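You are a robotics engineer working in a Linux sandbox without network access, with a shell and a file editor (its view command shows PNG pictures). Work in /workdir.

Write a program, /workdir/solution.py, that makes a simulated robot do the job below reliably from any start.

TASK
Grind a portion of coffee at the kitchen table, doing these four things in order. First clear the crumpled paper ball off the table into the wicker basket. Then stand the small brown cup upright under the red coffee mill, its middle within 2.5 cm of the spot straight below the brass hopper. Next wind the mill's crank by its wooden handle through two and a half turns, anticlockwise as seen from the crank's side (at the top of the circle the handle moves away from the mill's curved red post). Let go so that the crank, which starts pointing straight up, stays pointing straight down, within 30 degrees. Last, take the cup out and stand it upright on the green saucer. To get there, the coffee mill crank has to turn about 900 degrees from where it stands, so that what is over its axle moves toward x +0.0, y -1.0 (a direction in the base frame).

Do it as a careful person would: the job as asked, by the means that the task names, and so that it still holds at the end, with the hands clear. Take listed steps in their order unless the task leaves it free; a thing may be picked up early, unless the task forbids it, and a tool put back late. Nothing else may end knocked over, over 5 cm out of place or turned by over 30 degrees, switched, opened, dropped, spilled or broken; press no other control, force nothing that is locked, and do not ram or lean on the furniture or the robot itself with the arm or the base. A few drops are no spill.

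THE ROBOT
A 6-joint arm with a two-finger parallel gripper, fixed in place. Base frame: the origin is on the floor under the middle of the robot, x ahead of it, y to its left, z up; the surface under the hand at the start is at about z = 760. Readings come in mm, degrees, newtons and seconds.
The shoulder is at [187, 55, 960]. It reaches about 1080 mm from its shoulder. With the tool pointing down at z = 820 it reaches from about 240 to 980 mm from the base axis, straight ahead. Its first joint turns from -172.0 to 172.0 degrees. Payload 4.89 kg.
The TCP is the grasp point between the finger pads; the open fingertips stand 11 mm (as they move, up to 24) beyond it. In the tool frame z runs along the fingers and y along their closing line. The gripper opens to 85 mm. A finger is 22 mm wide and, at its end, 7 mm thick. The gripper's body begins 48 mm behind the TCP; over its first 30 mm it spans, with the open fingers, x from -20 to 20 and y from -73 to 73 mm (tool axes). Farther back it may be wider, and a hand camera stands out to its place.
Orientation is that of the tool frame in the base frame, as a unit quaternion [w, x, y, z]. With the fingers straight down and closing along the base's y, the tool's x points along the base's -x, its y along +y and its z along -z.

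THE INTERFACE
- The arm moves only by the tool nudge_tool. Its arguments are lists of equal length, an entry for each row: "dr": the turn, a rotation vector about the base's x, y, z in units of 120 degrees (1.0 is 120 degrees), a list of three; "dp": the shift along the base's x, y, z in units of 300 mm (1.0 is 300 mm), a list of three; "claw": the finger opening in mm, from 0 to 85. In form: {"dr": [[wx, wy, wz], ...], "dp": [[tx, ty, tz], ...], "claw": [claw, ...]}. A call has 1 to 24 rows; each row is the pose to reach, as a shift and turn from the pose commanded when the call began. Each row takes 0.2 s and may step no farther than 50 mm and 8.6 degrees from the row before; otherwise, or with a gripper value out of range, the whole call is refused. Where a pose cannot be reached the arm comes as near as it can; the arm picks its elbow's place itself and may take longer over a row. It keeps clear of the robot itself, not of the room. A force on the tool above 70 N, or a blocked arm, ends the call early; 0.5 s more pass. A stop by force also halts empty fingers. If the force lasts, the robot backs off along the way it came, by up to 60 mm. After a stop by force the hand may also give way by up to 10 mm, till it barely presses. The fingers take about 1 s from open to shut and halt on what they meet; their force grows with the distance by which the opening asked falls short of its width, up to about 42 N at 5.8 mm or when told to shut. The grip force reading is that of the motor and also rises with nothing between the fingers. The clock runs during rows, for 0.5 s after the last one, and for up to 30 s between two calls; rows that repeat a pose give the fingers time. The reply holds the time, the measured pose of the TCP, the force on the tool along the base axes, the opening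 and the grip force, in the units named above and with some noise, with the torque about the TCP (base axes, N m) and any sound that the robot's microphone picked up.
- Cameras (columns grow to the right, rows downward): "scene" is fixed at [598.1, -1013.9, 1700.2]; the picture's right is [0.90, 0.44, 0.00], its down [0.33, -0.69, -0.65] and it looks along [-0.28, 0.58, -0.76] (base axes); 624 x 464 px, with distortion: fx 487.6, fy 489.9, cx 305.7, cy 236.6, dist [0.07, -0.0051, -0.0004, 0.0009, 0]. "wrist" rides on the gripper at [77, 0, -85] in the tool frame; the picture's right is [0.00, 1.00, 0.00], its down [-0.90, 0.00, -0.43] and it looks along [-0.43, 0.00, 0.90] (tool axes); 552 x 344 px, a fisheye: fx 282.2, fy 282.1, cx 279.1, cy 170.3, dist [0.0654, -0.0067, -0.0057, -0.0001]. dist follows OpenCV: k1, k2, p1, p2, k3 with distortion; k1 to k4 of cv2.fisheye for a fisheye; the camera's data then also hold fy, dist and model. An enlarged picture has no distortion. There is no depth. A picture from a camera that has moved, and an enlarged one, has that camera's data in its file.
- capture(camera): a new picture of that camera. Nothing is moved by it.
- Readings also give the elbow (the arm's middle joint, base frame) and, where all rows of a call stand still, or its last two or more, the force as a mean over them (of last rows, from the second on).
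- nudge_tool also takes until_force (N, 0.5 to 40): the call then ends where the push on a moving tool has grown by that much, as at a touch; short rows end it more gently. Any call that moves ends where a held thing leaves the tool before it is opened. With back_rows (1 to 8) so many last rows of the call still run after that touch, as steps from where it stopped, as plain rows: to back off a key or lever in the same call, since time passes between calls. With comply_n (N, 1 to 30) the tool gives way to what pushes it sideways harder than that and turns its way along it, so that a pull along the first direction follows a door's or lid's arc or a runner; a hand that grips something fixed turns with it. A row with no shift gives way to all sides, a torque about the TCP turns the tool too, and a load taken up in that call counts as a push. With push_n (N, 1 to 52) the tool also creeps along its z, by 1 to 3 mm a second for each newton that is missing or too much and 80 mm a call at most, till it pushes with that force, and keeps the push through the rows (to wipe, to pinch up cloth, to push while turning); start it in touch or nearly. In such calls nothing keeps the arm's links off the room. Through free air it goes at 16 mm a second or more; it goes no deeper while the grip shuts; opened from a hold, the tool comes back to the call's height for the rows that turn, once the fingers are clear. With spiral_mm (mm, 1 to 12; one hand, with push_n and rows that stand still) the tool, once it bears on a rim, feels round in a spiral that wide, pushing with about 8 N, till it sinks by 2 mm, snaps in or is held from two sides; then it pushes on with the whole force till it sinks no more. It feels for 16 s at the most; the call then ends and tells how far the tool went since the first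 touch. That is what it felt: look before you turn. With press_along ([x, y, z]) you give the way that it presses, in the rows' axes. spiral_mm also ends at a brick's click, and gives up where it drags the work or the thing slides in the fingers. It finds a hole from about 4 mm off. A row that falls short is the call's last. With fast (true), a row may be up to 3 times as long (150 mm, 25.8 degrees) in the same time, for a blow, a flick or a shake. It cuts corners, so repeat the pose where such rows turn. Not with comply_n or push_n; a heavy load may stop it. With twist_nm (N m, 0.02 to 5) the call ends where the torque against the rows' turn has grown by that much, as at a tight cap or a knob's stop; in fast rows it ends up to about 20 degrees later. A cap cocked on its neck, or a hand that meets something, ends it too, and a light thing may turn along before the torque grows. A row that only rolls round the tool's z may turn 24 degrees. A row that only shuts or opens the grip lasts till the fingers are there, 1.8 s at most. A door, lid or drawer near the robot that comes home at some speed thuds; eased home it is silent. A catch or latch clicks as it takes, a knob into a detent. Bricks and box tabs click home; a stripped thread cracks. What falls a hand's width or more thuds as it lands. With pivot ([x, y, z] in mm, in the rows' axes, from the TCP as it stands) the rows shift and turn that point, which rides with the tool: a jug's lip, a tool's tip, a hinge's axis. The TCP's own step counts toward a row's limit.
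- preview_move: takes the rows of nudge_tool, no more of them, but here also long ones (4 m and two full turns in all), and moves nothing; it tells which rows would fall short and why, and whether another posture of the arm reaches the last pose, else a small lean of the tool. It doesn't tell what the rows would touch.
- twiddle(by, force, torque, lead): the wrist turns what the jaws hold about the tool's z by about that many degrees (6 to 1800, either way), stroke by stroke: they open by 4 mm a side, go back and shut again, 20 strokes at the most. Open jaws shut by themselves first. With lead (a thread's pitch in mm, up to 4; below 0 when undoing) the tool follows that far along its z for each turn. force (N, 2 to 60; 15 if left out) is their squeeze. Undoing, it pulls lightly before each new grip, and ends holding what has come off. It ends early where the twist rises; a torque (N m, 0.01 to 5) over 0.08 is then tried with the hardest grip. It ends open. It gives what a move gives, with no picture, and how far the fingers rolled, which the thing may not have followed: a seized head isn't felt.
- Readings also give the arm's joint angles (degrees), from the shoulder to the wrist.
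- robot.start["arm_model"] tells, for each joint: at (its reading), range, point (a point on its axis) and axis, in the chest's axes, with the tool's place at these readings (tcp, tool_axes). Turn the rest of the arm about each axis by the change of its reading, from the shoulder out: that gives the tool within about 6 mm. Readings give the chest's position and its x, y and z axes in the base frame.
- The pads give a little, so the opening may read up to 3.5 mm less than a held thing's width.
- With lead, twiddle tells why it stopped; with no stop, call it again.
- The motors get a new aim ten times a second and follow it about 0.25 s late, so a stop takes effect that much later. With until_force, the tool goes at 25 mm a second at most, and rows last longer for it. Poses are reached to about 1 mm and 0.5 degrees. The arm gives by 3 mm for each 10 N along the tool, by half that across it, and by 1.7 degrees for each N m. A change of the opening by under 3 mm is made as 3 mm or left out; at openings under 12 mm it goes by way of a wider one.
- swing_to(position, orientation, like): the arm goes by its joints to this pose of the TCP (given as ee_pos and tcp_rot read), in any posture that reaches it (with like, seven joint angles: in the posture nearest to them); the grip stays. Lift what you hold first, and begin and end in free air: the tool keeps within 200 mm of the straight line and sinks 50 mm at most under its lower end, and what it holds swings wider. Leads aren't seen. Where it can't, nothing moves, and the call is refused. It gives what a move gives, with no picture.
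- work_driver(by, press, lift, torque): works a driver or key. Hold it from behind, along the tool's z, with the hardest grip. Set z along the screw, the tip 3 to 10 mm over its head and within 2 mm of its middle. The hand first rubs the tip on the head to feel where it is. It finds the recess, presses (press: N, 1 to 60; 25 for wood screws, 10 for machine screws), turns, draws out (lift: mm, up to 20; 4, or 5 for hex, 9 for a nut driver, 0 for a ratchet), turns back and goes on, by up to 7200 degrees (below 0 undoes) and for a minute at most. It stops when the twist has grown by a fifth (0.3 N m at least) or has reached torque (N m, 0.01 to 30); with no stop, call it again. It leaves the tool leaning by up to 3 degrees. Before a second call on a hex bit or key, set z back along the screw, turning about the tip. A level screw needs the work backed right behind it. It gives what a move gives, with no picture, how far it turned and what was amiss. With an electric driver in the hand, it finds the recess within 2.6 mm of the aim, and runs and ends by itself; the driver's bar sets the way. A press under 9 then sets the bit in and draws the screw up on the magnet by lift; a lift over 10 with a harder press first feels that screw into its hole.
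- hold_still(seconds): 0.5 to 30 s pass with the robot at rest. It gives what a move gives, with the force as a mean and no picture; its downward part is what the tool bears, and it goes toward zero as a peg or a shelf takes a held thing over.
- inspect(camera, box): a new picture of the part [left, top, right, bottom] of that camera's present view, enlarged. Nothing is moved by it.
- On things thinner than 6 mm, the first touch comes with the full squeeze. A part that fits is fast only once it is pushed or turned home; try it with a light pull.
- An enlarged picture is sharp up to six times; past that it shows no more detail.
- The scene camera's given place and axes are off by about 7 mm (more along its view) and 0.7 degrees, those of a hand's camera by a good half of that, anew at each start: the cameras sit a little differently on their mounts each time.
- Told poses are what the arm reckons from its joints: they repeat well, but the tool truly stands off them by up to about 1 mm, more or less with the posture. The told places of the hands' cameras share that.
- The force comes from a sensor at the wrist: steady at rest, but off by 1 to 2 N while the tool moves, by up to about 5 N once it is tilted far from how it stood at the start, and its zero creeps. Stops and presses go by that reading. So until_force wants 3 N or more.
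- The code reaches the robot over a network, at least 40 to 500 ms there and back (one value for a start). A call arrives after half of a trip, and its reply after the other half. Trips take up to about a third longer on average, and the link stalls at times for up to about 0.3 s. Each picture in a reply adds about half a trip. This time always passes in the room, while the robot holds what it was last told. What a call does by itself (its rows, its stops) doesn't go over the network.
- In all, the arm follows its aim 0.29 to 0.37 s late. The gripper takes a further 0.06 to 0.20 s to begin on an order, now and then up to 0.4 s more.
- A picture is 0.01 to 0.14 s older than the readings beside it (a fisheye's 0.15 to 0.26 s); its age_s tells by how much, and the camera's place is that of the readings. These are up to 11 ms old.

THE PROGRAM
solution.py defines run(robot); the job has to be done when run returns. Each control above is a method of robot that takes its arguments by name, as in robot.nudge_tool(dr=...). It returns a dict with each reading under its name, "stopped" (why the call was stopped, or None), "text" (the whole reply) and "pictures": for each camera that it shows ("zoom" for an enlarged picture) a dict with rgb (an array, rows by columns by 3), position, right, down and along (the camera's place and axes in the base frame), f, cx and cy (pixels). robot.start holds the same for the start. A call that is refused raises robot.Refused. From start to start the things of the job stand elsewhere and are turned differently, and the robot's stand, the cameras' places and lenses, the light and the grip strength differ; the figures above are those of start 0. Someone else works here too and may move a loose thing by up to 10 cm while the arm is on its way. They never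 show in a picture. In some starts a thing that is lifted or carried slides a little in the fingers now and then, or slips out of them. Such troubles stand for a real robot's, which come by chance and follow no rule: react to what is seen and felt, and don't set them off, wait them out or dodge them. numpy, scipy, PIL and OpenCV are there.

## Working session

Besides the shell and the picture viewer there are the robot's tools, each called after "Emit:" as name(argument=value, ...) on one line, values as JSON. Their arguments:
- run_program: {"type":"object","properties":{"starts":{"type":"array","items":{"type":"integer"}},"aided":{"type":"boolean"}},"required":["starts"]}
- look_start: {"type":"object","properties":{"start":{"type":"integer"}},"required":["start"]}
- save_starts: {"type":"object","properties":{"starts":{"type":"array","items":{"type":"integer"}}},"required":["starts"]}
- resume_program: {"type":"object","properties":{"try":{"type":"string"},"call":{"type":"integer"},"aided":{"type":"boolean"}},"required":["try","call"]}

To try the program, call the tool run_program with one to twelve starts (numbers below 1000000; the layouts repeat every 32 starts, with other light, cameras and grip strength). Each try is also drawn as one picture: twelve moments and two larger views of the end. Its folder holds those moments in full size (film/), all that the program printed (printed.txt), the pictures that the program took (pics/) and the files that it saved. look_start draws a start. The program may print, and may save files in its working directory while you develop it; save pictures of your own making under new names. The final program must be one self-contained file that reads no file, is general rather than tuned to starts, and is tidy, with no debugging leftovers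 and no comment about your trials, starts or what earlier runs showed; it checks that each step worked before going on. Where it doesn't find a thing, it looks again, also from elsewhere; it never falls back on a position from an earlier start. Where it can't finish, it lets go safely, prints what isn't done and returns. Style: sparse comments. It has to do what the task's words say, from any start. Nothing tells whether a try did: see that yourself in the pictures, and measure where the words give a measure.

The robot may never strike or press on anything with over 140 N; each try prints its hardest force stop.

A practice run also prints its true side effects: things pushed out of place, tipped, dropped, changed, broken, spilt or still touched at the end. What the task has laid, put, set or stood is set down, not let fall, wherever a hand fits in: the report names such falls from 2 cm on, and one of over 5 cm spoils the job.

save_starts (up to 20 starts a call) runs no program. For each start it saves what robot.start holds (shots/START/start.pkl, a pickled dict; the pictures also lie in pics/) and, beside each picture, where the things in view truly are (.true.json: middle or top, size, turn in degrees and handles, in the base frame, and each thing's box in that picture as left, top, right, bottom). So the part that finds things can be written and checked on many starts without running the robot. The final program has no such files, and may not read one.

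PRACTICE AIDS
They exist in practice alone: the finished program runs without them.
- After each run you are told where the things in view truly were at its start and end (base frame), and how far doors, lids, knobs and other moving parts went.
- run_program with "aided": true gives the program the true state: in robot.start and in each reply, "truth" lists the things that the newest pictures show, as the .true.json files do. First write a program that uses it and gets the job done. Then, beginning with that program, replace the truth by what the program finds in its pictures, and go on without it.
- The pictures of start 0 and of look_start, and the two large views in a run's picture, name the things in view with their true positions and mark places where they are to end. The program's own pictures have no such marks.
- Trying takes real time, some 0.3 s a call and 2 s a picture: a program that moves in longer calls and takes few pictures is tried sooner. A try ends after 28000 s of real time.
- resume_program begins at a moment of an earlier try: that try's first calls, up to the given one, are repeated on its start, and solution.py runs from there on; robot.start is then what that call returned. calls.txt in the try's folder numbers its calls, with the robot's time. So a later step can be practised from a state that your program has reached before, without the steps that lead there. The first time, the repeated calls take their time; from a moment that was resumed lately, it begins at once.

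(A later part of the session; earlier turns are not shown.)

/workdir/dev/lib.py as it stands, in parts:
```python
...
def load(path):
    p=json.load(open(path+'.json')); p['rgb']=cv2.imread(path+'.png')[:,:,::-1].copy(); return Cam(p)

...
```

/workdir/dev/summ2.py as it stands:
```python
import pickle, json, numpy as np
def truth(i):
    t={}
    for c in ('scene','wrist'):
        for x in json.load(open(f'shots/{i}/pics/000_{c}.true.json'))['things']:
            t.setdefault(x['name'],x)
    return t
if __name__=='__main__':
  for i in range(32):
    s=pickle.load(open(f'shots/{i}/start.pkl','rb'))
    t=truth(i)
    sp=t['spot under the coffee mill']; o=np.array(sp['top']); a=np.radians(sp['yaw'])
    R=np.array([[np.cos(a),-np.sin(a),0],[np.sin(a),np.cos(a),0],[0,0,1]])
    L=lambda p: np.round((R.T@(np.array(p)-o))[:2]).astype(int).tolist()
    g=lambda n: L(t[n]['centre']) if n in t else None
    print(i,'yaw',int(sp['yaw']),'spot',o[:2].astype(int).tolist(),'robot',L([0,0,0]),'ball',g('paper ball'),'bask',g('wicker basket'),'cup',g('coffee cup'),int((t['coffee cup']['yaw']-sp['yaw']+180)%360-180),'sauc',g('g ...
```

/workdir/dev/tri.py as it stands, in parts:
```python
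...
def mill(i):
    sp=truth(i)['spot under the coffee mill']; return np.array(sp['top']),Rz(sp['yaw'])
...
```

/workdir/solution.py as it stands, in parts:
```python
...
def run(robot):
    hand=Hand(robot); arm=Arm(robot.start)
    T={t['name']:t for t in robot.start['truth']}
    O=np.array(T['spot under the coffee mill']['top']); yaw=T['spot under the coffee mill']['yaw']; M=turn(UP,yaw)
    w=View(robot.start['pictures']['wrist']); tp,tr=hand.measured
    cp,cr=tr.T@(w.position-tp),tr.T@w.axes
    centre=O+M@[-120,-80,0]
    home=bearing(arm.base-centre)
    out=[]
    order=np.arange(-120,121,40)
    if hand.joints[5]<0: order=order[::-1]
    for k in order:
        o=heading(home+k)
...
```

View /workdir/view/s.jpg

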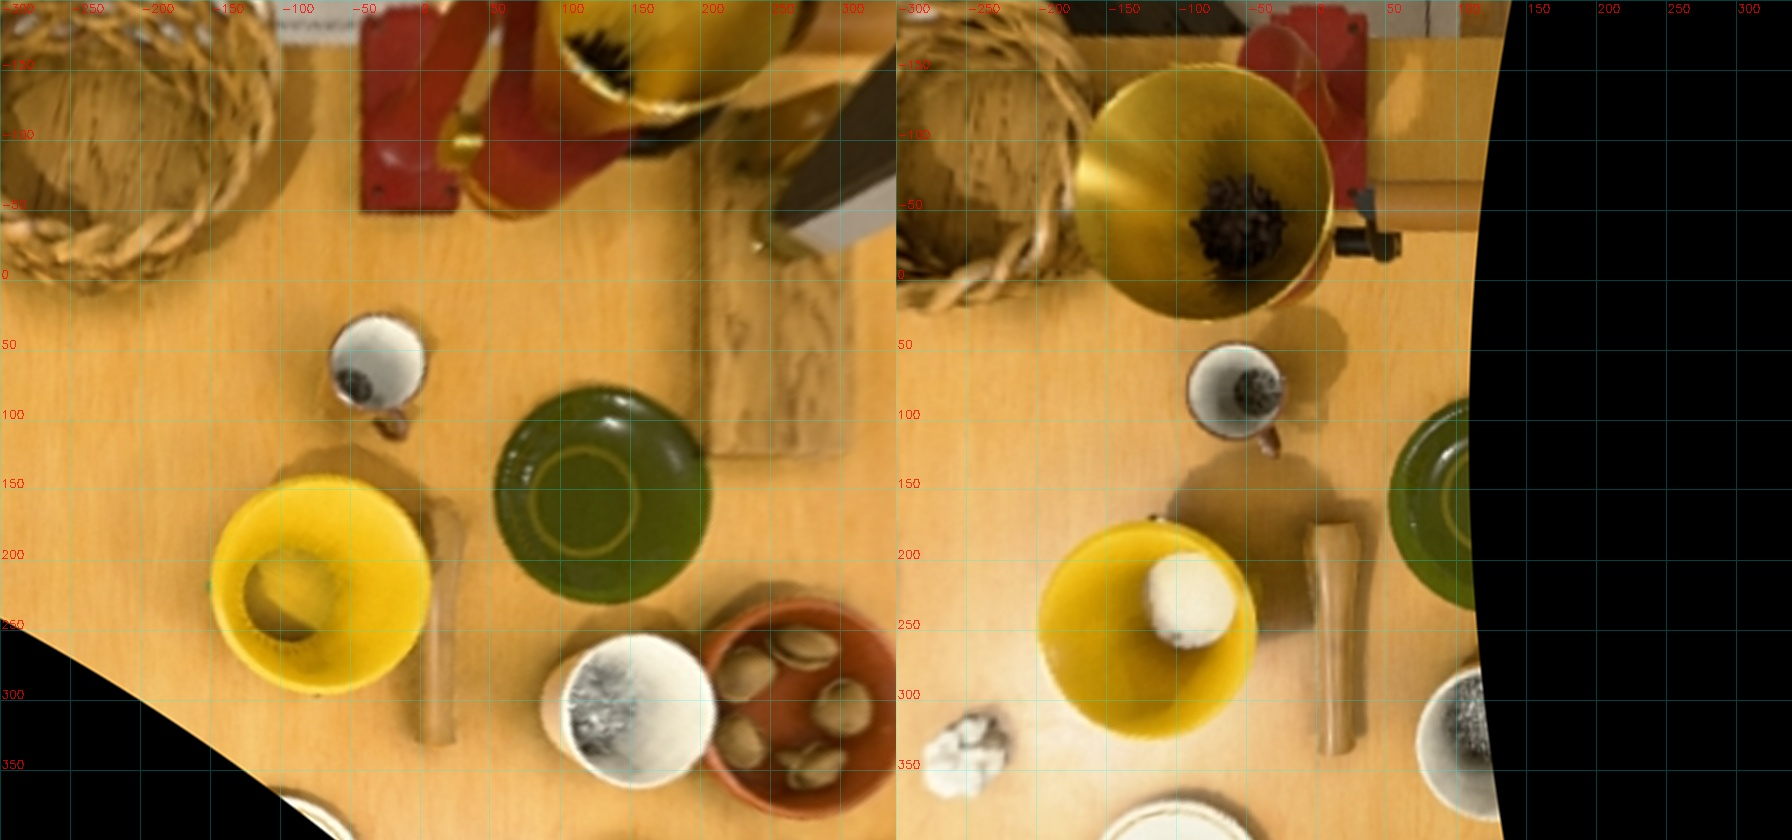

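```bash
cd /workdir && cat > src/a_base.py <<'EOF'
"""Grind a portion of coffee: paper ball to basket, cup under mill, wind the crank, cup to saucer.

Lengths are in mm and angles in degrees. A pose is (x, y, z, azimuth, tilt, side): the hand's camera
faces the azimuth, and the hand leans that way by tilt and across it by side. The mill's frame has
its origin on the table below the hopper, x along the crank's axle and y toward the post.
"""
import cv2
import numpy as np
from scipy import ndimage
from scipy.optimize import least_squares
from scipy.spatial.transform import Rotation

TABLE = 760.0
UP = np.array([0.0, 0.0, 1.0])
OPEN = 85.0

CUP_RADIUS, CUP_HEIGHT = 31.5, 59.0
SAUCER_RADIUS, SAUCER_HEIGHT, SAUCER_FLOOR = 79.0, 22.0, 10.0
BASKET_RADIUS, BASKET_HEIGHT, BASKET_FLOOR = 111.0, 104.0, 9.0
HOPPER_RADIUS, HOPPER_HEIGHT = 52.0, 246.0
AXLE_HEIGHT, CRANK_RADIUS, HANDLE_RADIUS = 155.0, 71.0, 10.8
POST = np.array([(0, 34, 159), (0, 70, 157), (0, 105, 135), (0, 120, 90), (0, 113, 60), (0, 113, 10)], float)
WINDING = 900.0


class Trouble(Exception):
    """A step cannot go on as planned."""


# ---------------------------------------------------------------- geometry

def unit(v):
    return v / np.linalg.norm(v, axis=-1, keepdims=True)


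def heading(angle):
    a = np.radians(angle)
    return np.stack([np.cos(a), np.sin(a), np.zeros_like(a)], -1)


def bearing(v):
    return np.degrees(np.arctan2(v[..., 1], v[..., 0]))


def wrap(angle, period=360):
    return (angle + period / 2) % period - period / 2


def gap(a, b):
    return np.linalg.norm((np.asarray(a) - b)[..., :2], axis=-1)


def turn(axis, angle):
    return Rotation.from_rotvec(np.multiply.outer(angle, axis), degrees=True).as_matrix()


def posed(position, azimuth, tilt=0.0, side=0.0):
    return np.stack(np.broadcast_arrays(*np.moveaxis(position, -1, 0), azimuth, tilt, side), -1)


def tool_axes(poses):
    angles = poses[..., 3:].reshape(-1, 3) + [0, 0, 180]
    return Rotation.from_euler('ZYX', angles, degrees=True).as_matrix().reshape(poses.shape[:-1] + (3, 3))


def shifted(poses, by):
    return posed(poses[..., :3] + by, *np.moveaxis(poses[..., 3:], -1, 0))


def backed(poses, distance):
    return shifted(poses, -distance * tool_axes(poses)[..., 2])


def dense(stops, step, swing):
    """The poses from the first stop to the last, no more than step and swing apart."""
    rows = [stops[0]]
    for a, b in zip(stops, stops[1:]):
        count = int(max(np.linalg.norm((b - a)[:3]) / step, np.abs(b - a)[3:].sum() / swing)) + 1
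        rows.extend(np.linspace(a, b, count + 1)[1:])
    return np.array(rows)


def crank_handle(angle, along):
    """A point on the handle's axis in the mill's frame, for a crank wound on from straight up."""
    a = np.radians(angle)
    return np.stack(np.broadcast_arrays(along, -CRANK_RADIUS * np.sin(a), AXLE_HEIGHT + CRANK_RADIUS * np.cos(a)), -1)


# ---------------------------------------------------------------- arm and hand

class Arm:
    """Closed-form kinematics in the elbow-up posture."""
    UPPER, FORE, SIDE, WRIST, HAND = 425.0, 392.0, 134.0, 100.0, 242.0

    def __init__(self, start):
        model = start['arm_model']
        self.base = np.add(start['chest position'], model['point'][0])
        self.limits = np.delete(model['range'], 2, 0) + [5, -5]
        self.limits[1, 0], self.limits[2], self.limits[4] = -35, (15, 150), (15, 165)

    def untwisted(self, poses):
        """The same poses with each azimuth counted from the middle of the wrist's roll."""
        home = bearing(poses[..., :3] - self.base) + 165
        return posed(poses[..., :3], home + wrap(poses[..., 3] - home), poses[..., 4], poses[..., 5])

    def spheres(self, position, axes):
        """Centres and radii that cover forearm and wrist, and whether each pose is within reach."""
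        x, z = axes[..., 0], axes[..., 2]
        second = position - self.HAND * z
        w = second - self.base
        pan = bearing(w) - np.degrees(np.arcsin(np.minimum(self.SIDE / gap(w, 0), 1)))
        ahead, left = heading(pan), heading(pan + 90)
        link = unit(np.cross(z, left))
        first = second - self.WRIST * link
        u, v = np.sum((first - self.base) * ahead, -1), (first - self.base)[..., 2]
        bend = (u * u + v * v - self.UPPER ** 2 - self.FORE ** 2) / (2 * self.UPPER * self.FORE)
        elbow = np.arccos(np.clip(bend, -1, 1))
        lift = np.arctan2(u, v) - np.arctan2(self.FORE * np.sin(elbow), self.UPPER + self.FORE * np.cos(elbow))
        pitch = lift + elbow + np.arctan2(link[..., 2], np.sum(link * ahead, -1))
        yaw = np.arccos(np.clip(np.sum(z * left, -1), -1, 1))
        roll = np.arctan2(np.sum(np.cross(x, link) * z, -1), -np.sum(link * x, -1))
        joints = np.stack([pan, *np.degrees([lift, elbow, pitch, yaw, roll])], -1)
        reached = np.all((joints >= self.limits[:, 0]) & (joints <= self.limits[:, 1]), -1)

        knee = self.base + self.UPPER * (np.sin(lift)[..., None] * ahead + np.cos(lift)[..., None] * UP)
        end = first - self.SIDE * left
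        spans = [(knee, end, (0.4, 0.6, 0.75, 0.88, 1.0), 70), (end, first, (-0.15, 0.4, 0.7), 52),
                 (first, second, (-0.15, 0.2, 0.6, 1.0), 52)]
        centres = np.stack([a + t * (b - a) for a, b, parts, _ in spans for t in parts], -2)
        return centres, np.array([r for _, _, parts, r in spans for _ in parts]), reached


def hand_spheres(opening):
    """Rows of x, y, z and radius in the tool frame that cover the hand and its camera."""
    half, tip = opening / 2, np.interp(opening, [0, 30, 60, OPEN], [24, 23, 19, 11])
    side = [(x, half + y, tip - z, 0) for x in (-11, 11) for y in (0, 8) for z in (0, 19)]
    side += [(0, half + 4, tip - 36, 12), (0, half + 18, tip - 50, 15), (0, 45 + half / 4, -62, 15),
             (0, 54, -84, 15), (0, 20, -68, 20), (0, 24, -88, 20), (30, 18, -103, 3), (-30, 18, -103, 3)]
    side += [(x, y, z, 0) for x, z in ((-54, -81), (-54, -100), (-54, -120), (-32, -81)) for y in (6, 17)]
    side += [(x, 13, z, 0) for x, z in ((88, -83), (98, -107), (76, -117), (65, -93))]
    side = np.array(side, float)
    middle = [(55, 0, -115, 9)] + [(0, 0, z, 41) for z in range(-135, -280, -24)]
    return np.vstack([side, side * [1, -1, 1, 1], middle])


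class Hand:
    """The robot's controls in terms of absolute poses."""

    def __init__(self, robot, arm):
        self.robot, self.claw = robot, OPEN
        self.read(robot.start)
        self.pose = arm.untwisted(self.measured)

    def read(self, reply):
        w, x, y, z = reply['tcp_rot']
        azimuth, tilt, side = Rotation.from_quat([x, y, z, w]).as_euler('ZYX', degrees=True)
        self.measured = np.array([*reply['ee_pos'], azimuth, tilt, wrap(side - 180)])
        self.width = reply['width']

    def follow(self, stops, step=35.0, swing=8.0, **options):
        """Move through the stops; returns why the move ended early, or None."""
        path = dense([self.pose, *stops], step, swing)
        for i in range(1, len(path), 24):
            rows = path[i:i + 24]
            spin = Rotation.from_matrix(tool_axes(rows) @ tool_axes(self.pose).T).as_rotvec(degrees=True)
            try:
                reply = self.robot.nudge_tool(dp=((rows - self.pose)[:, :3] / 300).tolist(), dr=(spin / 120).tolist(),
                                              claw=[self.claw] * len(rows), **options)
            except self.robot.Refused as refusal:
                return str(refusal)
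            self.read(reply)
            self.pose = rows[-1]
            miss = self.measured - self.pose
            miss[3] = wrap(miss[3])
            if reply['stopped'] or np.linalg.norm(miss[:3]) > 12 or np.abs(miss[3:]).max() > 5:
                self.pose = self.pose + miss
                return reply['stopped'] or 'the arm fell short'
        return None

    def move(self, stops, **options):
        stopped = self.follow(stops, **options)
        if stopped:
            raise Trouble(stopped)

    def grip(self, opening):
        self.claw = float(np.clip(opening, 0, OPEN))
        self.follow([self.pose])
        return self.width
EOF
cat > src/d_room.py <<'EOF'


# ---------------------------------------------------------------- free room

def block(coordinates, *spans):
    """Signed distance to the region where each coordinate lies within its span."""
    beyond = [np.maximum(low - c, c - high) for c, (low, high) in zip(coordinates, spans)]
    return np.sqrt(sum(np.maximum(b, 0) ** 2 for b in beyond)) + np.minimum(np.max(beyond, 0), 0)


def lathed(points, foot, rings):
    """Signed distance to a stack of upright rings, each (inner radius, outer radius, bottom, top)."""
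    radius, height = gap(points, foot), points[..., 2] - foot[2]
    return np.min([block((radius, height), (a or -b, b), (low, high)) for a, b, low, high in rings], 0)


def rod(points, a, b, radius):
    along = np.clip((points - a) @ (b - a) / np.sum((b - a) ** 2), 0, 1)
    return np.linalg.norm(points - a - along[..., None] * (b - a), axis=-1) - radius


class Thing:
    """Where a thing's foot stands and which way it is turned."""

    def __init__(self, foot, yaw=0.0):
        self.foot, self.yaw = np.array(foot, float), float(yaw)

    def world(self, points):
        return self.foot + points @ turn(UP, self.yaw).T

    def local(self, points):
        return (points - self.foot) @ turn(UP, self.yaw)


class Room:
    """What stands on the table, and the ways of the arm between it."""
    SHAPES = {'cup': [(0, 33, 0, CUP_HEIGHT), (0, 45, 15, 50)],
              'ball': [(0, 32, 0, 36)],
              'saucer': [(0, 50, 0, SAUCER_FLOOR), (55, SAUCER_RADIUS, 0, SAUCER_HEIGHT)],
              'basket': [(72, 100, 0, 50), (84, BASKET_RADIUS + 3, 50, BASKET_HEIGHT + 2)]}
    MILL = [(0, HOPPER_RADIUS, 230, HOPPER_HEIGHT), (0, 44, 210, 230), (0, 37, 176, 210), (0, 34, 125, 176),
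            (0, 12, 110, 125)]
    AMPLE, TIGHT = 28.0, 9.0

    def __init__(self, arm):
        self.arm, self.things, self.crank = arm, {}, 0.0
        self.clutter = None

    def to_mill(self, points, crank):
        p = self.things['mill'].local(points)
        x, y, z = np.moveaxis(p, -1, 0)
        parts = [lathed(p, np.zeros(3), self.MILL), block((x, y, z), (-37, 37), (48, 192), (-40, 12)),
                 block((x, np.hypot(y, z - AXLE_HEIGHT)), (-47, 72), (-12, 12))]
        parts += [rod(p, a, b, 18) for a, b in zip(POST, POST[1:])]
        if crank:
            parts += [rod(p, np.array([63, 0, AXLE_HEIGHT]), crank_handle(self.crank, 63), 9),
                      rod(p, crank_handle(self.crank, 70), crank_handle(self.crank, 124), HANDLE_RADIUS + 2)]
        return np.min(parts, 0)

    def distance(self, points, ignore=()):
        """Distance to the nearest obstacle; the well-known mill is credited a few mm."""
        parts = [self.to_mill(points, 'crank' not in ignore) + 6]
        parts += [lathed(points, self.things[name].foot, rings) for name, rings in self.SHAPES.items()
                  if name in self.things and name not in ignore]
        if self.clutter:
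            parts.append(self.clutter.distance(points))
        return np.min(parts, 0)

    def clearance(self, poses, opening, ignore=(), load=np.zeros((0, 4))):
        """Room left round the arm, the hand and its load at each pose; negative if out of reach."""
        position, axes = poses[..., :3], tool_axes(poses)
        links, radii, reached = self.arm.spheres(position, axes)
        hand = np.vstack([load, hand_spheres(opening)])
        centres = np.concatenate([position[..., None, :] + hand[:, :3] @ axes.swapaxes(-1, -2), links], -2)
        radii = np.concatenate([hand[:, 3], radii])
        above = (centres[..., 2] - radii - TABLE)[..., len(load):].min(-1)
        room = np.minimum((self.distance(centres, ignore) - radii).min(-1), 6 * above)
        return np.where(reached, room, -50)

    def route(self, start, goal, opening, ignore=(), load=np.zeros((0, 4)), low=False):
        """Stops that lead from start to goal, and the least clearance on the way."""
        def cost(vias):
            ends = np.broadcast_to([start, goal], vias.shape)
            stops = np.concatenate([ends[:, :1], vias, ends[:, 1:]], 1)
            legs = np.diff(stops, axis=1)
            length = np.linalg.norm(legs * [1, 1, 1, 2.5, 2.5, 2.5], axis=-1)
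            samples = stops[:, :3, None] + np.linspace(0, 1, 14)[:, None] * legs[:, :, None]
            lack = np.maximum(self.AMPLE - self.clearance(samples, opening, ignore, load), 0)
            height = (samples[..., 2] - min(start[2], goal[2])).mean(-1)
            return (length * (1 + (lack ** 2).mean(-1) / 25 + low * height / 40)).sum(1) + lack.max((1, 2)) ** 2

        pool = [np.linspace(start, goal, 4)[1:3]]
        for rise in (0, 25, 60, 110, 180, 280):
            level = max(start[2], goal[2]) + rise
            for first, second in ((0, 1), (0, 0.5), (0.5, 1), (0.25, 0.75)):
                vias = start + np.outer([first, second], goal - start)
                vias[:, 2] = level
                pool.append(vias)
        pool = np.array(pool)
        costs = cost(pool)
        random = np.random.default_rng(0)
        for spread in (0, 90, 70, 50, 35, 20):
            if spread:
                tries = pool[np.argsort(costs)[:4]].repeat(14, 0)
                tries += random.normal(size=tries.shape) * spread * [1, 1, 0.4, 0.5, 0, 0]
                tries[..., 2] = np.maximum(tries[..., 2], min(start[2], goal[2]))
                pool, costs = np.concatenate([pool, tries]), np.concatenate([costs, cost(tries)])
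            stops = [*pool[np.argmin(costs)], goal]
            room = self.clearance(dense([start, *stops], 8, 4), opening, ignore, load)
            if room.min() >= min(self.AMPLE, room[0], room[-1]) - 3 and (spread or not low):
                break
        return stops, room.min()
EOF
cat > dev/world.py <<'EOF'
# dev: truth -> things, and hand-measured clutter
def things_from(truth):
    T={t['name']:t for t in truth} if isinstance(truth,list) else truth
    out={}
    if 'spot under the coffee mill' in T:
        s=T['spot under the coffee mill']; out['mill']=Thing(s['top'],s['yaw'])
    for n,k in (('paper ball','ball'),('wicker basket','basket'),('coffee cup','cup'),('glass saucer','saucer')):
        if n in T:
            t=T[n]; f=np.array([*t['centre'][:2],t['foot_top_z'][0]])
            if k=='cup': f=f-11*heading(t['yaw'])
            out[k]=Thing(f,t['yaw']); out[k].tilt=t.get('tilt',0)
    return out
class TrueClutter:
    def __init__(s,mill): s.mill=mill
    def distance(s,points):
        p=s.mill.local(points); A=lambda *v: np.array(v,float)
        d=[lathed(p,A(x,y,0),[(0,r,0,h)]) for x,y,r,h in ((-90,-225,68,88),(125,-305,52,80),(255,-290,72,38),(-428,-230,116,20),(-100,-435,70,25),(-630,-35,55,240))]
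        d+=[rod(p,A(12,-185,16),A(12,-325,14),17),rod(p,A(260,80,66),A(266,3,302),16),block(np.moveaxis(p,-1,0),(200,310),(-125,130),(0,20)),block(np.moveaxis(p,-1,0),(225,295),(-10,110),(0,80))]
        return np.min(d,0)
EOF
cat > dev/t3.py <<'EOF'
import sys,pickle,time; sys.path.insert(0,'/workdir/dev')
from summ2 import truth
for f in ('src/a_base.py','src/d_room.py','dev/world.py'): exec(open('/workdir/'+f).read())
np.set_printoptions(linewidth=250,suppress=True)
def grasp(foot,az,tilt):
    return posed(foot+heading(az)*13*np.sin(np.radians(tilt))/0.8+UP*np.interp(tilt,[0,53],[44,38]),az,tilt)
az=np.arange(100,301,10.)
print('az      ',az.astype(int))
for i in (0,4,6,10,12,15,17,19,25,31):
    s=pickle.load(open(f'shots/{i}/start.pkl','rb')); arm=Arm(s); room=Room(arm); room.things=things_from(truth(i)); m=room.things['mill']; room.clutter=TrueClutter(m)
    def stance(foot,az,tilt):
        g=arm.untwisted(grasp(foot,az,tilt)); P=np.stack([backed(g,d) for d in (0,35,70)])
        return room.clearance(P,85,('cup','ball')).min(0)
    print(i,'mill 53',np.round(stance(m.foot,az+m.yaw,53)).astype(int))
    room.crank=180
    for t in (53,30,15,0): print(i,'sauc',t,np.round(stance(room.things['saucer'].foot+10*UP,az+m.yaw,t)).astype(int))
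EOF
python3 dev/t3.py
```

```text
az       [100 110 120 130 140 150 160 170 180 190 200 210 220 230 240 250 260 270 280 290 300]
0 mill 53 [-68 -71 -72 -71 -68 -61 -49 -32 -20  -8  -2   8  18  -3 -22 -22 -22  10 -50 -50 -50]
0 sauc 53 [-48 -50 -50 -62 -59 -51 -34 -10 -11 -21 -23 -16  -2  -2 -50 -50 -50 -50 -50 -50 -50]
0 sauc 30 [-56 -50 -56 -55 -54 -51 -49 -40 -29 -14   3  14  14  14   6  -2 -50 -50 -50 -50 -50]
0 sauc 15 [-33 -35 -36 -35 -34 -32 -29 -25 -20 -12  -2   9  17  17  17  17  17  17  17  17 -50]
0 sauc 0 [ 17  17  17  17  17  17  17  17  17  17  17  17  17  17  17  17  17  17  17  17 -50]
4 mill 53 [-30 -48 -72 -54 -53 -49 -46 -40 -28 -13  11  18  18  -3 -22 -22 -22  10 -50 -50 -50]
4 sauc 53 [-53 -55 -52 -62 -51 -22   6  11 -11 -21 -23 -16  -2 -50 -50 -50 -50 -50 -50 -50 -50]
4 sauc 30 [-52 -49 -55 -56 -55 -51 -39 -27 -16  -2  12  14  14  14 -50 -50 -50 -50 -50 -50 -50]
4 sauc 15 [-32 -34 -35 -36 -35 -33 -31 -27 -21 -12  -1  10  17  17  17 -50 -50 -50 -50 -50 -50]
4 sauc 0 [ 15  15  15  15  15  15  15  15  15  15  15  15  15  15  15  15  15  15  15  15 -50]
6 mill 53 [-50 -50 -50 -50  -9 -14  -2  17  17  17  17  18  18  -3 -22 -22 -50 -50 -50 -50 -50]
6 sauc 53 [-56 -55 -55 -62 -48 -39 -27 -18 -11 -21 -23 -16  -2  -2 -50 -50 -50 -50 -50 -50 -50]
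6 sauc 30 [-59 -49 -50 -52 -55 -55 -53 -51 -40 -24  -1  14  14  14   7  -2  -2 -50 -50 -50 -50]
6 sauc 15 [-49 -46 -39 -32 -30 -27 -22 -18 -12  -4   6  16  17  17  17  17  17  17 -50 -50  17]
6 sauc 0 [  7   7   7   7   7   7   7   7   7   7   7   7   7   7   7   7   7   7 -50 -50   7]
10 mill 53 [-30 -17 -24  -9 -18 -29 -21   2  17  17  17  18  18  -3 -22 -22 -50 -50 -50 -50 -50]
10 sauc 53 [-56 -55 -55 -62 -48 -36 -23 -12 -10 -21 -22 -50 -50 -50 -50 -50 -50 -50 -50 -50 -50]
10 sauc 30 [-59 -51 -50 -53 -54 -55 -54 -54 -43 -26  -3  14 -50 -50 -50 -50 -50 -50 -50 -50 -50]
10 sauc 15 [-49 -45 -37 -33 -31 -27 -23 -18 -13  -6   4  15  17  17 -50 -50 -50 -50 -50 -50 -50]
10 sauc 0 [  3   3   3   3   3   3   3   3   3   3   3   3   3   3   3   3   3   3 -50 -50   3]
12 mill 53 [-30 -17 -24 -53 -70 -62 -39 -27  -9   4  17  18  18  -3 -22 -22 -22  10 -50 -50 -50]
12 sauc 53 [-52 -54 -52 -62 -51 -23   3  11 -11 -21 -23 -16  -2 -50 -50 -50 -50 -50 -50 -50 -50]
12 sauc 30 [-52 -49 -56 -56 -55 -52 -42 -31 -21  -6   9  14  14  14 -50 -50 -50 -50 -50 -50 -50]
12 sauc 15 [-32 -34 -36 -36 -35 -33 -30 -26 -21 -13  -2   9  17  17  17  17 -50 -50 -50 -50 -50]
12 sauc 0 [ 15  15  15  15  15  15  15  15  15  15  15  15  15  15  15  15  15  15  15  15 -50]
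15 mill 53 [-50 -50 -50 -50 -50  12  17  17  17  17  17  18  18  -3 -22 -22 -50 -50 -50 -50  -4]
15 sauc 53 [-56 -52 -51 -62 -50 -41 -32 -24 -10 -21 -22 -16  -2  -2 -50 -50 -50 -50 -50 -50 -50]
15 sauc 30 [-59 -46 -48 -52 -55 -53 -53 -48 -36 -22   0  14  14  14   6  -2  -2  -2 -50 -50  14]
15 sauc 15 [-50 -49 -45 -37 -29 -26 -21 -16 -10  -2   8  17  17  17  17  17  17  17 -50 -50  17]
15 sauc 0 [  1   1   1   1   1   1   1   1   1   1   1   1   1   1   1   1   1   1 -50 -50   1]
17 mill 53 [-30 -17 -24  -9   3   9   4  14  17  17  17  18  18  -3 -22 -22 -50 -50 -50 -50 -50]
17 sauc 53 [-57 -55 -54 -62 -49 -40 -27 -18 -11 -21 -23 -16 -50 -50 -50 -50 -50 -50 -50 -50 -50]
17 sauc 30 [-59 -48 -50 -52 -56 -55 -53 -51 -39 -24  -1  14  14 -50 -50 -50 -50 -50 -50 -50 -50]
17 sauc 15 [-50 -48 -42 -33 -30 -26 -22 -17 -11  -3   6  17  17  17  17  17  17  17 -50 -50 -50]
17 sauc 0 [  5   5   5   5   5   5   5   5   5   5   5   5   5   5   5   5   5   5 -50 -50   5]
19 mill 53 [-30 -17 -24 -51 -72 -57 -48 -40 -28 -14  -6  16  18  -3 -22 -22 -22  10 -50 -50 -50]
19 sauc 53 [-63 -53 -55 -62 -49 -19   3  11 -11 -21 -23 -16  -2 -50 -50 -50 -50 -50 -50 -50 -50]
19 sauc 30 [-55 -52 -55 -56 -56 -43 -31 -15  -4   9  14  14  14  14 -50 -50 -50 -50 -50 -50 -50]
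19 sauc 15 [-30 -33 -35 -36 -36 -34 -32 -28 -19  -9   2  13  17  17  17 -50 -50 -50 -50 -50 -50]
19 sauc 0 [16 16 16 16 16 16 16 16 16 16 16 16 16 16 16 16 16 16 16 16 16]
25 mill 53 [-30 -50 -50 -50 -50 -30 -18 -10 -11   3  17  18  18  -3 -22 -22 -22 -50 -50 -50 -50]
25 sauc 53 [-53 -54 -56 -62 -52 -47 -34 -15 -11 -21 -23 -16  -2  -2 -50 -50 -50 -50 -50 -50 -50]
25 sauc 30 [-61 -51 -51 -54 -53 -53 -52 -51 -45 -26  -3  14  14  14   6  -2  -2 -50 -50 -50 -50]
25 sauc 15 [-43 -37 -34 -34 -32 -29 -25 -20 -15  -7   2  13  17  17  17  17  17  17  17 -50 -50]
25 sauc 0 [ 17  17  17  17  17  17  17  17  17  17  17  17  17  17  17  17  17  17  17 -50 -50]
31 mill 53 [-30 -17 -24  -9   3   4   2  -3  -1  17  17  18  18  -3 -22 -22 -50 -50 -50 -50 -50]
31 sauc 53 [-57 -55 -55 -62 -48 -39 -27 -18 -11 -21 -23 -16  -2 -50 -50 -50 -50 -50 -50 -50 -50]
31 sauc 30 [-59 -49 -50 -52 -55 -55 -53 -51 -40 -24  -1  14  14  14   6 -50 -50 -50 -50 -50 -50]
31 sauc 15 [-50 -47 -40 -31 -30 -27 -22 -18 -12  -4   6  17  17  17  17  17  17  17 -50 -50  17]
31 sauc 0 [  7   7   7   7   7   7   7   7   7   7   7   7   7   7   7   7   7   7 -50 -50   7]
```

```bash
cd /workdir && cat > src/f_job.py <<'EOF'


# ---------------------------------------------------------------- the job

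def cup_grasp(foot, azimuth, tilt):
    behind, height = np.interp(tilt, [0, 53], [0, 13]), np.interp(tilt, [0, 53], [44, 39])
    return posed(foot + behind * heading(azimuth) + height * UP, azimuth, tilt)


def handle_room(offset, tilt):
    """Roughly the mm between fingers and cup handle, for a hand turned by offset from the handle."""
    toward = np.interp(tilt, [0, 15, 30, 53], [55, 45, 32, 24])
    return np.maximum(toward - np.abs(wrap(offset)), 55 - np.abs(wrap(offset - 180)))


def carried(grasp, points, radius=0.0):
    local = (points - grasp[:3]) @ tool_axes(grasp)
    return np.column_stack([local, np.full(len(local), radius)])


class Job:
    STEEP, FLAT = (0, 12, 25), (53,)
    AROUND = np.arange(0, 360, 6.0)
    BACK = 70.0
    TRIES = 5

    def __init__(self, robot):
        self.arm = Arm(robot.start)
        self.hand = Hand(robot, self.arm)
        self.room = Room(self.arm)
        self.eyes = Eyes(robot, self.hand, self.room)
        self.things = self.room.things
        self.holding = None

    # ---- moving about

    def travel(self, goal, ignore=(), load=np.zeros((0, 4)), low=False):
        ends = np.array([self.hand.pose, goal])
        opening = self.hand.width if self.holding else self.hand.claw
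        stops, room = self.room.route(*ends, opening, ignore, load, low)
        if room < min(4, self.room.clearance(ends[0], opening, ignore, load) - 2):
            raise Trouble('no free way')
        self.hand.move(stops, **({'step': 16, 'swing': 5} if self.holding else {}))

    def stance_room(self, poses, ignore, opening=OPEN):
        """Clearance at poses and on the way in to them."""
        way = np.stack([backed(poses, back) for back in (0, self.BACK / 2, self.BACK)])
        return np.minimum(self.room.clearance(way, opening, ignore).min(0), self.room.AMPLE)

    def take(self, name, grasp, widths):
        self.hand.move([grasp], step=14)
        width = self.hand.grip(widths[0] - 8)
        if not widths[0] < width < widths[1]:
            raise Trouble(f'the {name} is not in the grip')
        self.holding = name
        self.hand.grip(width - 7)

    def set_down(self, rest):
        """Lower what is held until it rests, near the height given."""
        down = self.hand.pose.copy()
        down[2] = min(down[2], rest + 14)
        stopped = self.hand.follow([down], step=10, until_force=5)
        down[2] = rest - 8
        stopped = stopped or self.hand.follow([down], step=3, until_force=3.5)
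        if stopped and 'as much as was asked' not in stopped:
            raise Trouble(stopped)

    def let_go(self, opening=OPEN, back=BACK):
        self.hand.grip(opening)
        self.holding = None
        self.hand.move([backed(self.hand.pose, back)], step=14)

    def recover(self):
        """Set down whatever is still held and draw the hand back."""
        if self.holding and self.hand.width > self.hand.claw + 3:
            down = self.hand.pose.copy()
            down[2] = TABLE + 26
            self.hand.follow([down], step=5, until_force=4)
        self.hand.grip(min(OPEN, self.hand.width + 30))
        self.holding = None
        ways = np.array([backed(self.hand.pose, self.BACK), shifted(self.hand.pose, self.BACK * UP), self.hand.pose])
        room = self.room.clearance(ways, self.hand.claw, ('cup', 'ball', 'crank'))
        self.hand.follow([ways[np.argmax(np.minimum(room, self.room.TIGHT))]], step=10, until_force=15)
        self.hand.grip(OPEN)

    # ---- looking

    def survey(self):
        self.eyes.find_mill_roughly()
        self.eyes.survey(self.travel)

    def look(self, name):
        return self.eyes.look(name, self.travel)

    # ---- the ball

    def ball_in_basket(self):
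        ball = self.look('ball')
        return gap(ball.foot, self.things['basket'].foot) < BASKET_RADIUS - 35 and self.look('basket')

    def move_ball(self):
        ball = self.things['ball']
        azimuths, tilts = np.meshgrid(ball.yaw + self.AROUND, (0, 12, 25, 35))
        grasps = self.arm.untwisted(posed(ball.foot + 24 * UP, azimuths, tilts)).reshape(-1, 6)
        askew = np.abs(wrap(grasps[:, 3] - ball.yaw, 180))
        room = self.stance_room(grasps, ('ball',))
        score = room - 0.3 * askew - 0.3 * grasps[:, 4] - 0.02 * np.abs(grasps[:, 3] - self.hand.pose[3])
        grasp = grasps[np.argmax(np.where(room > 4, score, -1e3))]
        self.travel(backed(grasp, self.BACK))
        grasp = shifted(grasp, self.eyes.confirm('ball'))
        self.take('ball', grasp, (25, 72))
        load = carried(grasp, ball.foot + [18 * UP], 34)
        self.hand.move([shifted(grasp, 40 * UP)], step=12)
        for _ in range(self.TRIES):
            basket = self.things['basket']
            opening = min(OPEN, self.hand.width + 16)
            drops = posed(basket.foot + 8 * heading(self.AROUND) * -1 + (BASKET_FLOOR + 26) * UP, self.AROUND)
            drops = self.arm.untwisted(drops)
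            room = np.minimum(self.stance_room(drops, ('ball',), opening),
                              self.stance_room(backed(drops, self.BACK), ('ball',), opening))
            drop = drops[np.argmax(room - 0.03 * np.abs(drops[:, 3] - self.hand.pose[3]))]
            self.travel(backed(drop, 135), ('ball',), load)
            if self.eyes.still_there('basket'):
                break
        else:
            raise Trouble('the basket keeps moving')
        self.set_down(drop[2] - 2)
        self.things['ball'] = Thing([*self.hand.pose[:2], TABLE + BASKET_FLOOR])
        self.let_go(opening, 135)
        self.hand.grip(OPEN)

    # ---- the cup

    def stances(self, foot, tilt):
        """Grasps all round a cup at foot, counted from its handle, and their clearances."""
        poses = self.arm.untwisted(cup_grasp(foot[..., None, :], self.things['cup'].yaw + self.AROUND, tilt))
        return poses, self.stance_room(poses, ('cup',))

    def cup_load(self, grasp):
        cup = self.things['cup']
        ring = heading(np.arange(0, 360, 45.0))
        return carried(grasp, cup.world(np.vstack([ring * 25, ring * 32 + CUP_HEIGHT * UP, [(53, 0, 25), (53, 0, 50)]])))

    def first_free(self, options):
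        """The first (score, grasp, drop) between whose two poses the cup can be carried low."""
        for _, grasp, drop in sorted(options, key=lambda option: -option[0])[:5]:
            start, goal = shifted(grasp, 14 * UP), shifted(drop, 14 * UP)
            stops, room = self.room.route(start, goal, 60, ('cup',), self.cup_load(grasp), low=True)
            if room > 7 and max(stop[2] for stop in stops) < max(start[2], goal[2]) + 45:
                return grasp, drop
        return None

    def direct_carry(self, goal, tilts):
        options = []
        for tilt in tilts:
            grasps, grasp_room = self.stances(self.things['cup'].foot, tilt)
            grasp_room = np.minimum(grasp_room, handle_room(self.AROUND, tilt))
            drops, drop_room = self.stances(goal, tilt)
            for i in np.flatnonzero(grasp_room > 14):
                score = 2 * drop_room + grasp_room[i] - 0.04 * np.abs(drops[:, 3] - grasps[i, 3])
                j = np.argmax(score)
                if drop_room[j] > 3:
                    options.append((score[j], grasps[i], drops[j]))
        return self.first_free(options)

    def staging_carry(self, goal, tilts):
        """A carry to a free place from where a grasp with one of the tilts can go on to the goal."""
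        cup, mill = self.things['cup'], self.things['mill']
        places = mill.world(np.mgrid[-220:101:25, -150:76:25, 0:1].reshape(3, -1).T.astype(float))
        places = places[self.room.distance(places + 15 * UP, ('cup',)) > 65]
        count = len(self.AROUND)
        ready = np.full((len(places), count), -1e3)
        for tilt in tilts:
            drops, drop_room = self.stances(goal, tilt)
            grasps, grasp_room = self.stances(places, tilt)
            onward = (np.minimum(drop_room - drop_room.max(), 0) * 2 + min(drop_room.max(), 18) - 18
                      - 0.08 * np.abs(drops[:, 3] - grasps[..., 3, None])).max(-1)
            for k, fit in enumerate(handle_room(self.AROUND, tilt)):
                ready = np.maximum(ready, np.roll(np.minimum(grasp_room, fit - 10) + onward, -k, 1))
        ready -= 0.02 * (gap(places, cup.foot) + gap(places, goal))[:, None]
        options = []
        for tilt in self.STEEP + self.FLAT:
            grasps, grasp_room = self.stances(cup.foot, tilt)
            grasp_room = np.minimum(grasp_room, handle_room(self.AROUND, tilt))
            if grasp_room.max() < 4:
                continue
            drops, drop_room = self.stances(places, tilt)
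            for i in np.flatnonzero(grasp_room > max(3, grasp_room.max() - 8)):
                score = (2 * grasp_room[i] + drop_room + np.roll(ready, i, 1)
                         - 0.03 * np.abs(drops[..., 3] - grasps[i, 3]))
                best = np.unravel_index(np.argmax(score), score.shape)
                options.append((score[best], grasps[i], drops[best]))
        return self.first_free(options)

    def move_cup(self, target, tilts):
        """Carry the cup onto the target, or else to where it can be grasped for that."""
        goal = self.things[target].foot + (SAUCER_FLOOR if target == 'saucer' else 0) * UP
        plan = self.direct_carry(goal, tilts)
        direct = plan is not None
        plan = plan or self.staging_carry(goal, tilts)
        if not plan:
            raise Trouble('no way to carry the cup')
        grasp, drop = plan
        self.travel(backed(grasp, self.BACK))
        grasp = shifted(grasp, self.eyes.confirm('cup'))
        self.take('cup', grasp, (50, 69))
        self.hand.move([shifted(grasp, 14 * UP)], step=5)
        try:
            self.travel(shifted(drop, 14 * UP), ('cup',), self.cup_load(grasp), low=True)
            self.set_down(drop[2])
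        finally:
            cup, now = self.things['cup'], self.hand.pose
            foot = now[:3] - cup_grasp(np.zeros(3), now[3], grasp[4])[:3]
            self.things['cup'] = Thing([*foot[:2], goal[2] if gap(foot, goal) < 40 else TABLE], cup.yaw + now[3] - grasp[3])
        self.let_go()
        return direct

    def cup_under_mill(self):
        return gap(self.look('cup').foot, self.things['mill'].foot) < 9

    def cup_on_saucer(self):
        return gap(self.look('saucer').foot, self.look('cup').foot) < 16

    # ---- the crank

    def crank_grasp(self, angle, side):
        mill = self.things['mill']
        return backed(self.arm.untwisted(posed(mill.world(crank_handle(angle, 114.0)), mill.yaw, 0.0, side)), 3)

    def plan_stroke(self, angle, left):
        """Poses that swing hand and crank together, as far as there is room."""
        sides = np.arange(-60.0, 60.0, 3)[:, None]
        for span in (75, 60, 45, 30, 20):
            span = left if left < span + 10 else span
            swing = np.linspace(0, span + 2.5, int(span / 6) + 2)
            strokes = self.crank_grasp(angle + swing, sides + swing)
            room = self.room.clearance(strokes, 40, ('crank',)).min(1)
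            best = np.argmax(np.minimum(room, 20) - 0.02 * np.abs(sides[:, 0] + span / 2))
            if room[best] > 14:
                break
        if room[best] < 4:
            raise Trouble('no room to wind the crank')
        return strokes[best], span

    def wind(self):
        self.hand.grip(42)
        at_handle = False
        while self.room.crank < WINDING - 1:
            stroke, span = self.plan_stroke(self.room.crank, WINDING - self.room.crank)
            if at_handle:
                swing = np.linspace(self.hand.pose[5], stroke[0, 5], int(abs(self.hand.pose[5] - stroke[0, 5]) / 7) + 2)
                self.hand.move(self.crank_grasp(self.room.crank, swing))
            else:
                self.travel(backed(stroke[0], 50))
                self.hand.move([stroke[0]], step=12)
            at_handle = True
            if not 17 < self.hand.grip(12) < 26:
                raise Trouble('the handle is not in the grip')
            try:
                self.hand.move(stroke[1:])
            finally:
                self.room.crank += max(0, self.hand.pose[5] - stroke[0, 5] - 2.5)
            self.hand.grip(42)
        self.let_go(42, 50)
        self.hand.grip(OPEN)

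    def crank_wound(self):
        if self.room.crank > 0:
            self.eyes.read_crank(self.travel)
        return self.room.crank > WINDING - 12

    # ---- all of it

    def achieve(self, done, act):
        """Act until the check holds; returns the last trouble if it never does."""
        trouble = 'it did not hold'
        for attempt in range(self.TRIES + 2):
            try:
                if done():
                    return None
                if attempt <= self.TRIES:
                    act()
            except Trouble as error:
                trouble = str(error)
                print('trouble:', trouble)
                self.recover()
        return trouble

    def withdraw(self):
        rest = self.hand.pose.copy()
        rest[2] = max(rest[2], TABLE + 330)
        try:
            self.travel(rest)
        except Trouble:
            pass


def run(robot):
    job = Job(robot)
    steps = [('find the things', lambda: job.eyes.surveyed, job.survey),
             ('clear the paper ball into the basket', job.ball_in_basket, job.move_ball),
             ('stand the cup under the mill', job.cup_under_mill, lambda: job.move_cup('mill', job.FLAT)),
             ('wind the crank', job.crank_wound, job.wind),
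             ('stand the cup on the saucer', job.cup_on_saucer, lambda: job.move_cup('saucer', job.STEEP))]
    for i, (_, done, act) in enumerate(steps):
        trouble = job.achieve(done, act)
        if trouble:
            print(f'Stopped ({trouble}). Not done: ' + '; '.join(step[0] for step in steps[i:]))
            break
    else:
        print('All four steps are done.')
    job.withdraw()
EOF
cat > dev/eyes_aided.py <<'EOF'

import pickle
class Spy:
    """logs truth changes and calls"""
    def __init__(s,robot):
        s.robot=robot; s.start=robot.start; s.Refused=robot.Refused; s.T={}; s.t=0; s.pos=robot.start['ee_pos']; s.note(robot.start); s.log=[]
    def note(s,r):
        if 'ee_pos' in r: s.pos=r['ee_pos']
        s.t=r.get('t',s.t)
        for t in r.get('truth',[]): s.T[t['name']]=t
        s.log=getattr(s,'log',[]); s.log.append((s.t,s.pos,r.get('width'),r.get('force'),r.get('stopped'),{t['name']:(t.get('centre'),t.get('yaw'),t.get('tilt'),t.get('now')) for t in r.get('truth',[])}))
        return r
    def __getattr__(s,n):
        f=getattr(s.robot,n)
        return lambda **k: s.note(f(**k))
class Eyes:
    def __init__(s,robot,hand,room):
        s.robot,s.hand,s.room=robot,hand,room; s.things=room.things; s.surveyed=False; s.shots=[]
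        s.shots.append(dict(tag='start',pic=robot.start['pictures']['scene'],pose=hand.pose.copy(),truth=dict(robot.T),cam='scene'))
        s.shots.append(dict(tag='start',pic=robot.start['pictures']['wrist'],pose=hand.pose.copy(),truth=dict(robot.T),cam='wrist'))
    def snap(s,tag,cam='wrist'):
        s.robot.hold_still(seconds=0.5)
        r=s.robot.capture(camera=cam)
        s.shots.append(dict(tag=tag,pic=r['pictures'][cam],pose=s.hand.measured.copy(),truth=dict(s.robot.T),cam=cam,seen=[t['name'] for t in r['truth']],t=s.robot.t,crank=s.room.crank,believed={k:(v.foot.copy(),v.yaw) for k,v in s.things.items()}))
        return things_from(s.robot.T)
    def find_mill_roughly(s):
        s.things.update(things_from(s.robot.T)); s.room.clutter=TrueClutter(s.things['mill'])
    def survey(s,travel):
        arm=s.room.arm; centre=s.things['mill'].world(np.array([-110.,-60,0]))
        home=bearing(arm.base-centre); order=np.arange(-125,126,50.)
        if s.hand.pose[3]>arm.untwisted(posed(centre,home))[3]: order=order[::-1]
        for k in order:
            poses=arm.untwisted(posed(centre+heading(home+k)*np.arange(120,-100,-30)[:,None]+450*UP,home+k,3.))
            ok=s.room.clearance(poses,85)>25
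            if not ok.any(): print('skip',k); continue
            travel(poses[np.argmax(ok)]); s.things.update(s.snap('survey'))
        s.snap('survey','scene')
        s.surveyed=True
    def vantage(s,target,tilts,dist):
        az,tilt=np.meshgrid(np.arange(0,360,12.),tilts)
        poses=backed(s.room.arm.untwisted(posed(target,az,tilt)).reshape(-1,6),dist)
        eye=poses[:,:3]+tool_axes(poses)@[77,0,-85]
        return poses,eye
    def look(s,name,travel):
        target=s.things[name].foot+{'cup':59,'ball':18,'basket':60,'saucer':20}[name]*UP
        poses,eye=s.vantage(target,(0,12,24,36),{'basket':230,'saucer':190}.get(name,150))
        ray=target+np.linspace(0.1,1,12)[:,None,None]*(eye-target)
        sight=s.room.distance(ray,(name,'saucer')).min(0)
        room=s.room.clearance(poses,85)
        score=np.minimum(room,28)*2+np.minimum(sight,35)-0.3*poses[:,4]-0.02*np.linalg.norm((poses-s.hand.pose)*[1,1,1,2.5,2.5,2.5],axis=1)
        travel(poses[np.argmax(score)])
        now=s.snap('look '+name); s.report(name,now); s.things[name]=now[name]
        return s.things[name]
    def report(s,name,now):
        d=now[name].foot-s.things[name].foot
        print(f'{s.robot.t:6.1f} {s.shots[-1]["tag"]:14s} at',np.round(s.things['mill'].local(now[name].foot)),'diff',np.round(d),'yaw',round(wrap(now[name].yaw-s.things[name].yaw)),'tilt',now[name].tilt,'MOVED' if gap(d,0)>12 else '')
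    def confirm(s,name):
        now=s.snap('confirm '+name); s.report(name,now); d=now[name].foot-s.things[name].foot; s.things[name]=now[name]
        if gap(d,0)>12: raise Trouble('moved')
        return d*[1,1,0]
    def still_there(s,name):
        now=s.snap('still '+name); s.report(name,now); d=now[name].foot-s.things[name].foot; s.things[name]=now[name]
        return gap(d,0)<8
    def read_crank(s,travel):
        m=s.things['mill']; target=m.world(np.array([100.,0,155]))
        az,tilt=np.meshgrid(np.arange(0,360,12.),(0,12,24,36))
        poses,eye=s.vantage(target,(0,12,24,36),170)
        room=s.room.clearance(poses,85); e=m.local(eye)
        score=np.minimum(room,28)*2+0.1*np.minimum(e[:,0],250)+0.2*np.minimum(np.abs(e[:,1]),150)
        travel(poses[np.argmax(score)]); s.snap('crank'); s.snap('crank','scene')
        print('crank believed',s.room.crank,'true',s.robot.T['coffee mill crank']['now'])
EOF
cat > dev/tail_aided.py <<'EOF'

_run=run; _Job=Job; JOB=[]
class Job(_Job):
    def __init__(s,robot): super().__init__(robot); JOB.append(s)
    def take(s,name,grasp,widths):
        m=s.things['mill']
        try: super().take(name,grasp,widths)
        finally: print('  take',name,'az',round((grasp[3]-m.yaw)%360),'tilt',grasp[4],'delta',round(wrap(grasp[3]-s.things[name].yaw)),'width',s.hand.width)
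    def set_down(s,rest):
        super().set_down(rest); print('  set down dz',round(s.hand.pose[2]-rest,1),'az',round((s.hand.pose[3]-s.things['mill'].yaw)%360),'width',s.hand.width)
        if s.holding=='cup': s.eyes.snap('held')
def run(robot):
    spy=Spy(robot)
    try: _run(spy)
    finally:
        pickle.dump(dict(shots=JOB[0].eyes.shots,log=spy.log,start={k:v for k,v in robot.start.items() if k!='pictures'}),open('shots.pkl','wb'))
        print('t',spy.t,'calls',len(spy.log))
EOF
cat > dev/build_aided.sh <<'EOF'
cd /workdir && cat src/a_base.py src/d_room.py dev/world.py dev/eyes_aided.py src/f_job.py dev/tail_aided.py > solution.py && python3 -c "import ast;ast.parse(open('solution.py').read())"
EOF
sh dev/build_aided.sh
```

```text
(no output)
```

Emit:
run_program(starts=[0], aided=true)

```text
start 0: the program crashed; ended at 0 s after 0 calls; force stops 0; side effects: none; picture: runs/017_start0/film.png
truly, at the start (base frame, mm): paper ball middle [220.0, -781.0, 778.0], turned 56.0 degrees; wicker basket middle [240.0, -365.0, 812.0], turned -101.0 degrees; coffee cup middle [430.0, -530.0, 789.0], turned -63.0 degrees; spot under the coffee mill top [470.0, -445.0, 760.0], turned 0.0 degrees; coffee mill crank middle [550.0, -445.0, 963.0], turned to 0.0 degrees (shut 0.0, open 360.0); glass saucer middle [600.0, -600.0, 771.0], turned 0.0 degrees; nutcracker lever middle [730.0, -410.0, 950.0], turned to 0.0 degrees (shut 0.0, open 76.0)
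truly, at the end (base frame, mm): paper ball middle [220.0, -781.0, 778.0], turned 56.0 degrees; wicker basket middle [240.0, -365.0, 812.0], turned -101.0 degrees; coffee cup middle [430.0, -530.0, 789.0], turned -63.0 degrees; spot under the coffee mill top [470.0, -445.0, 760.0], turned 0.0 degrees; coffee mill crank middle [550.0, -445.0, 963.0], turned to 0.0 degrees (shut 0.0, open 360.0); glass saucer middle [600.0, -600.0, 771.0], turned 0.0 degrees; nutcracker lever middle [730.0, -410.0, 950.0], turned to 0.0 degrees (shut 0.0, open 76.0)
truly, parts that move: coffee mill crank turns from 0 (shut) to 360 (open) degrees: 0 at the start, 0 to 0 on the way, 0 at the end; nutcracker lever turns from 0 (shut) to 76 (open) degrees: 0 at the start, 0 to 0 on the way, 0 at the end
Traceback (most recent call last):
  File "solution.py", line 715, in run
    spy=Spy(robot)
  File "solution.py", line 325, in __init__
    s.robot=robot; s.start=robot.start; s.Refused=robot.Refused; s.T={}; s.t=0; s.pos=robot.start['ee_pos']; s.note(robot.start); s.log=[]
                                                                                                             ~~~~~~^^^^^^^^^^^^^
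  File "solution.py", line 330, in note
    s.log=getattr(s,'log',[]); s.log.append((s.t,s.pos,r.get('width'),r.get('force'),r.get('stopped'),{t['name']:(t.get('centre'),t.get('yaw'),t.get('tilt'),t.get('now')) for t in r.get('truth',[])}))
                               ^^^^^^^^^^^^
AttributeError: 'function' object has no attribute 'append'
```

```bash
cd /workdir && sed -i 's/s.note(robot.start); s.log=\[\]/s.log=[]; s.note(robot.start)/; s/s.log=getattr(s,.log.,\[\]); //' dev/eyes_aided.py && sh dev/build_aided.sh
```

```text
(no output)
```

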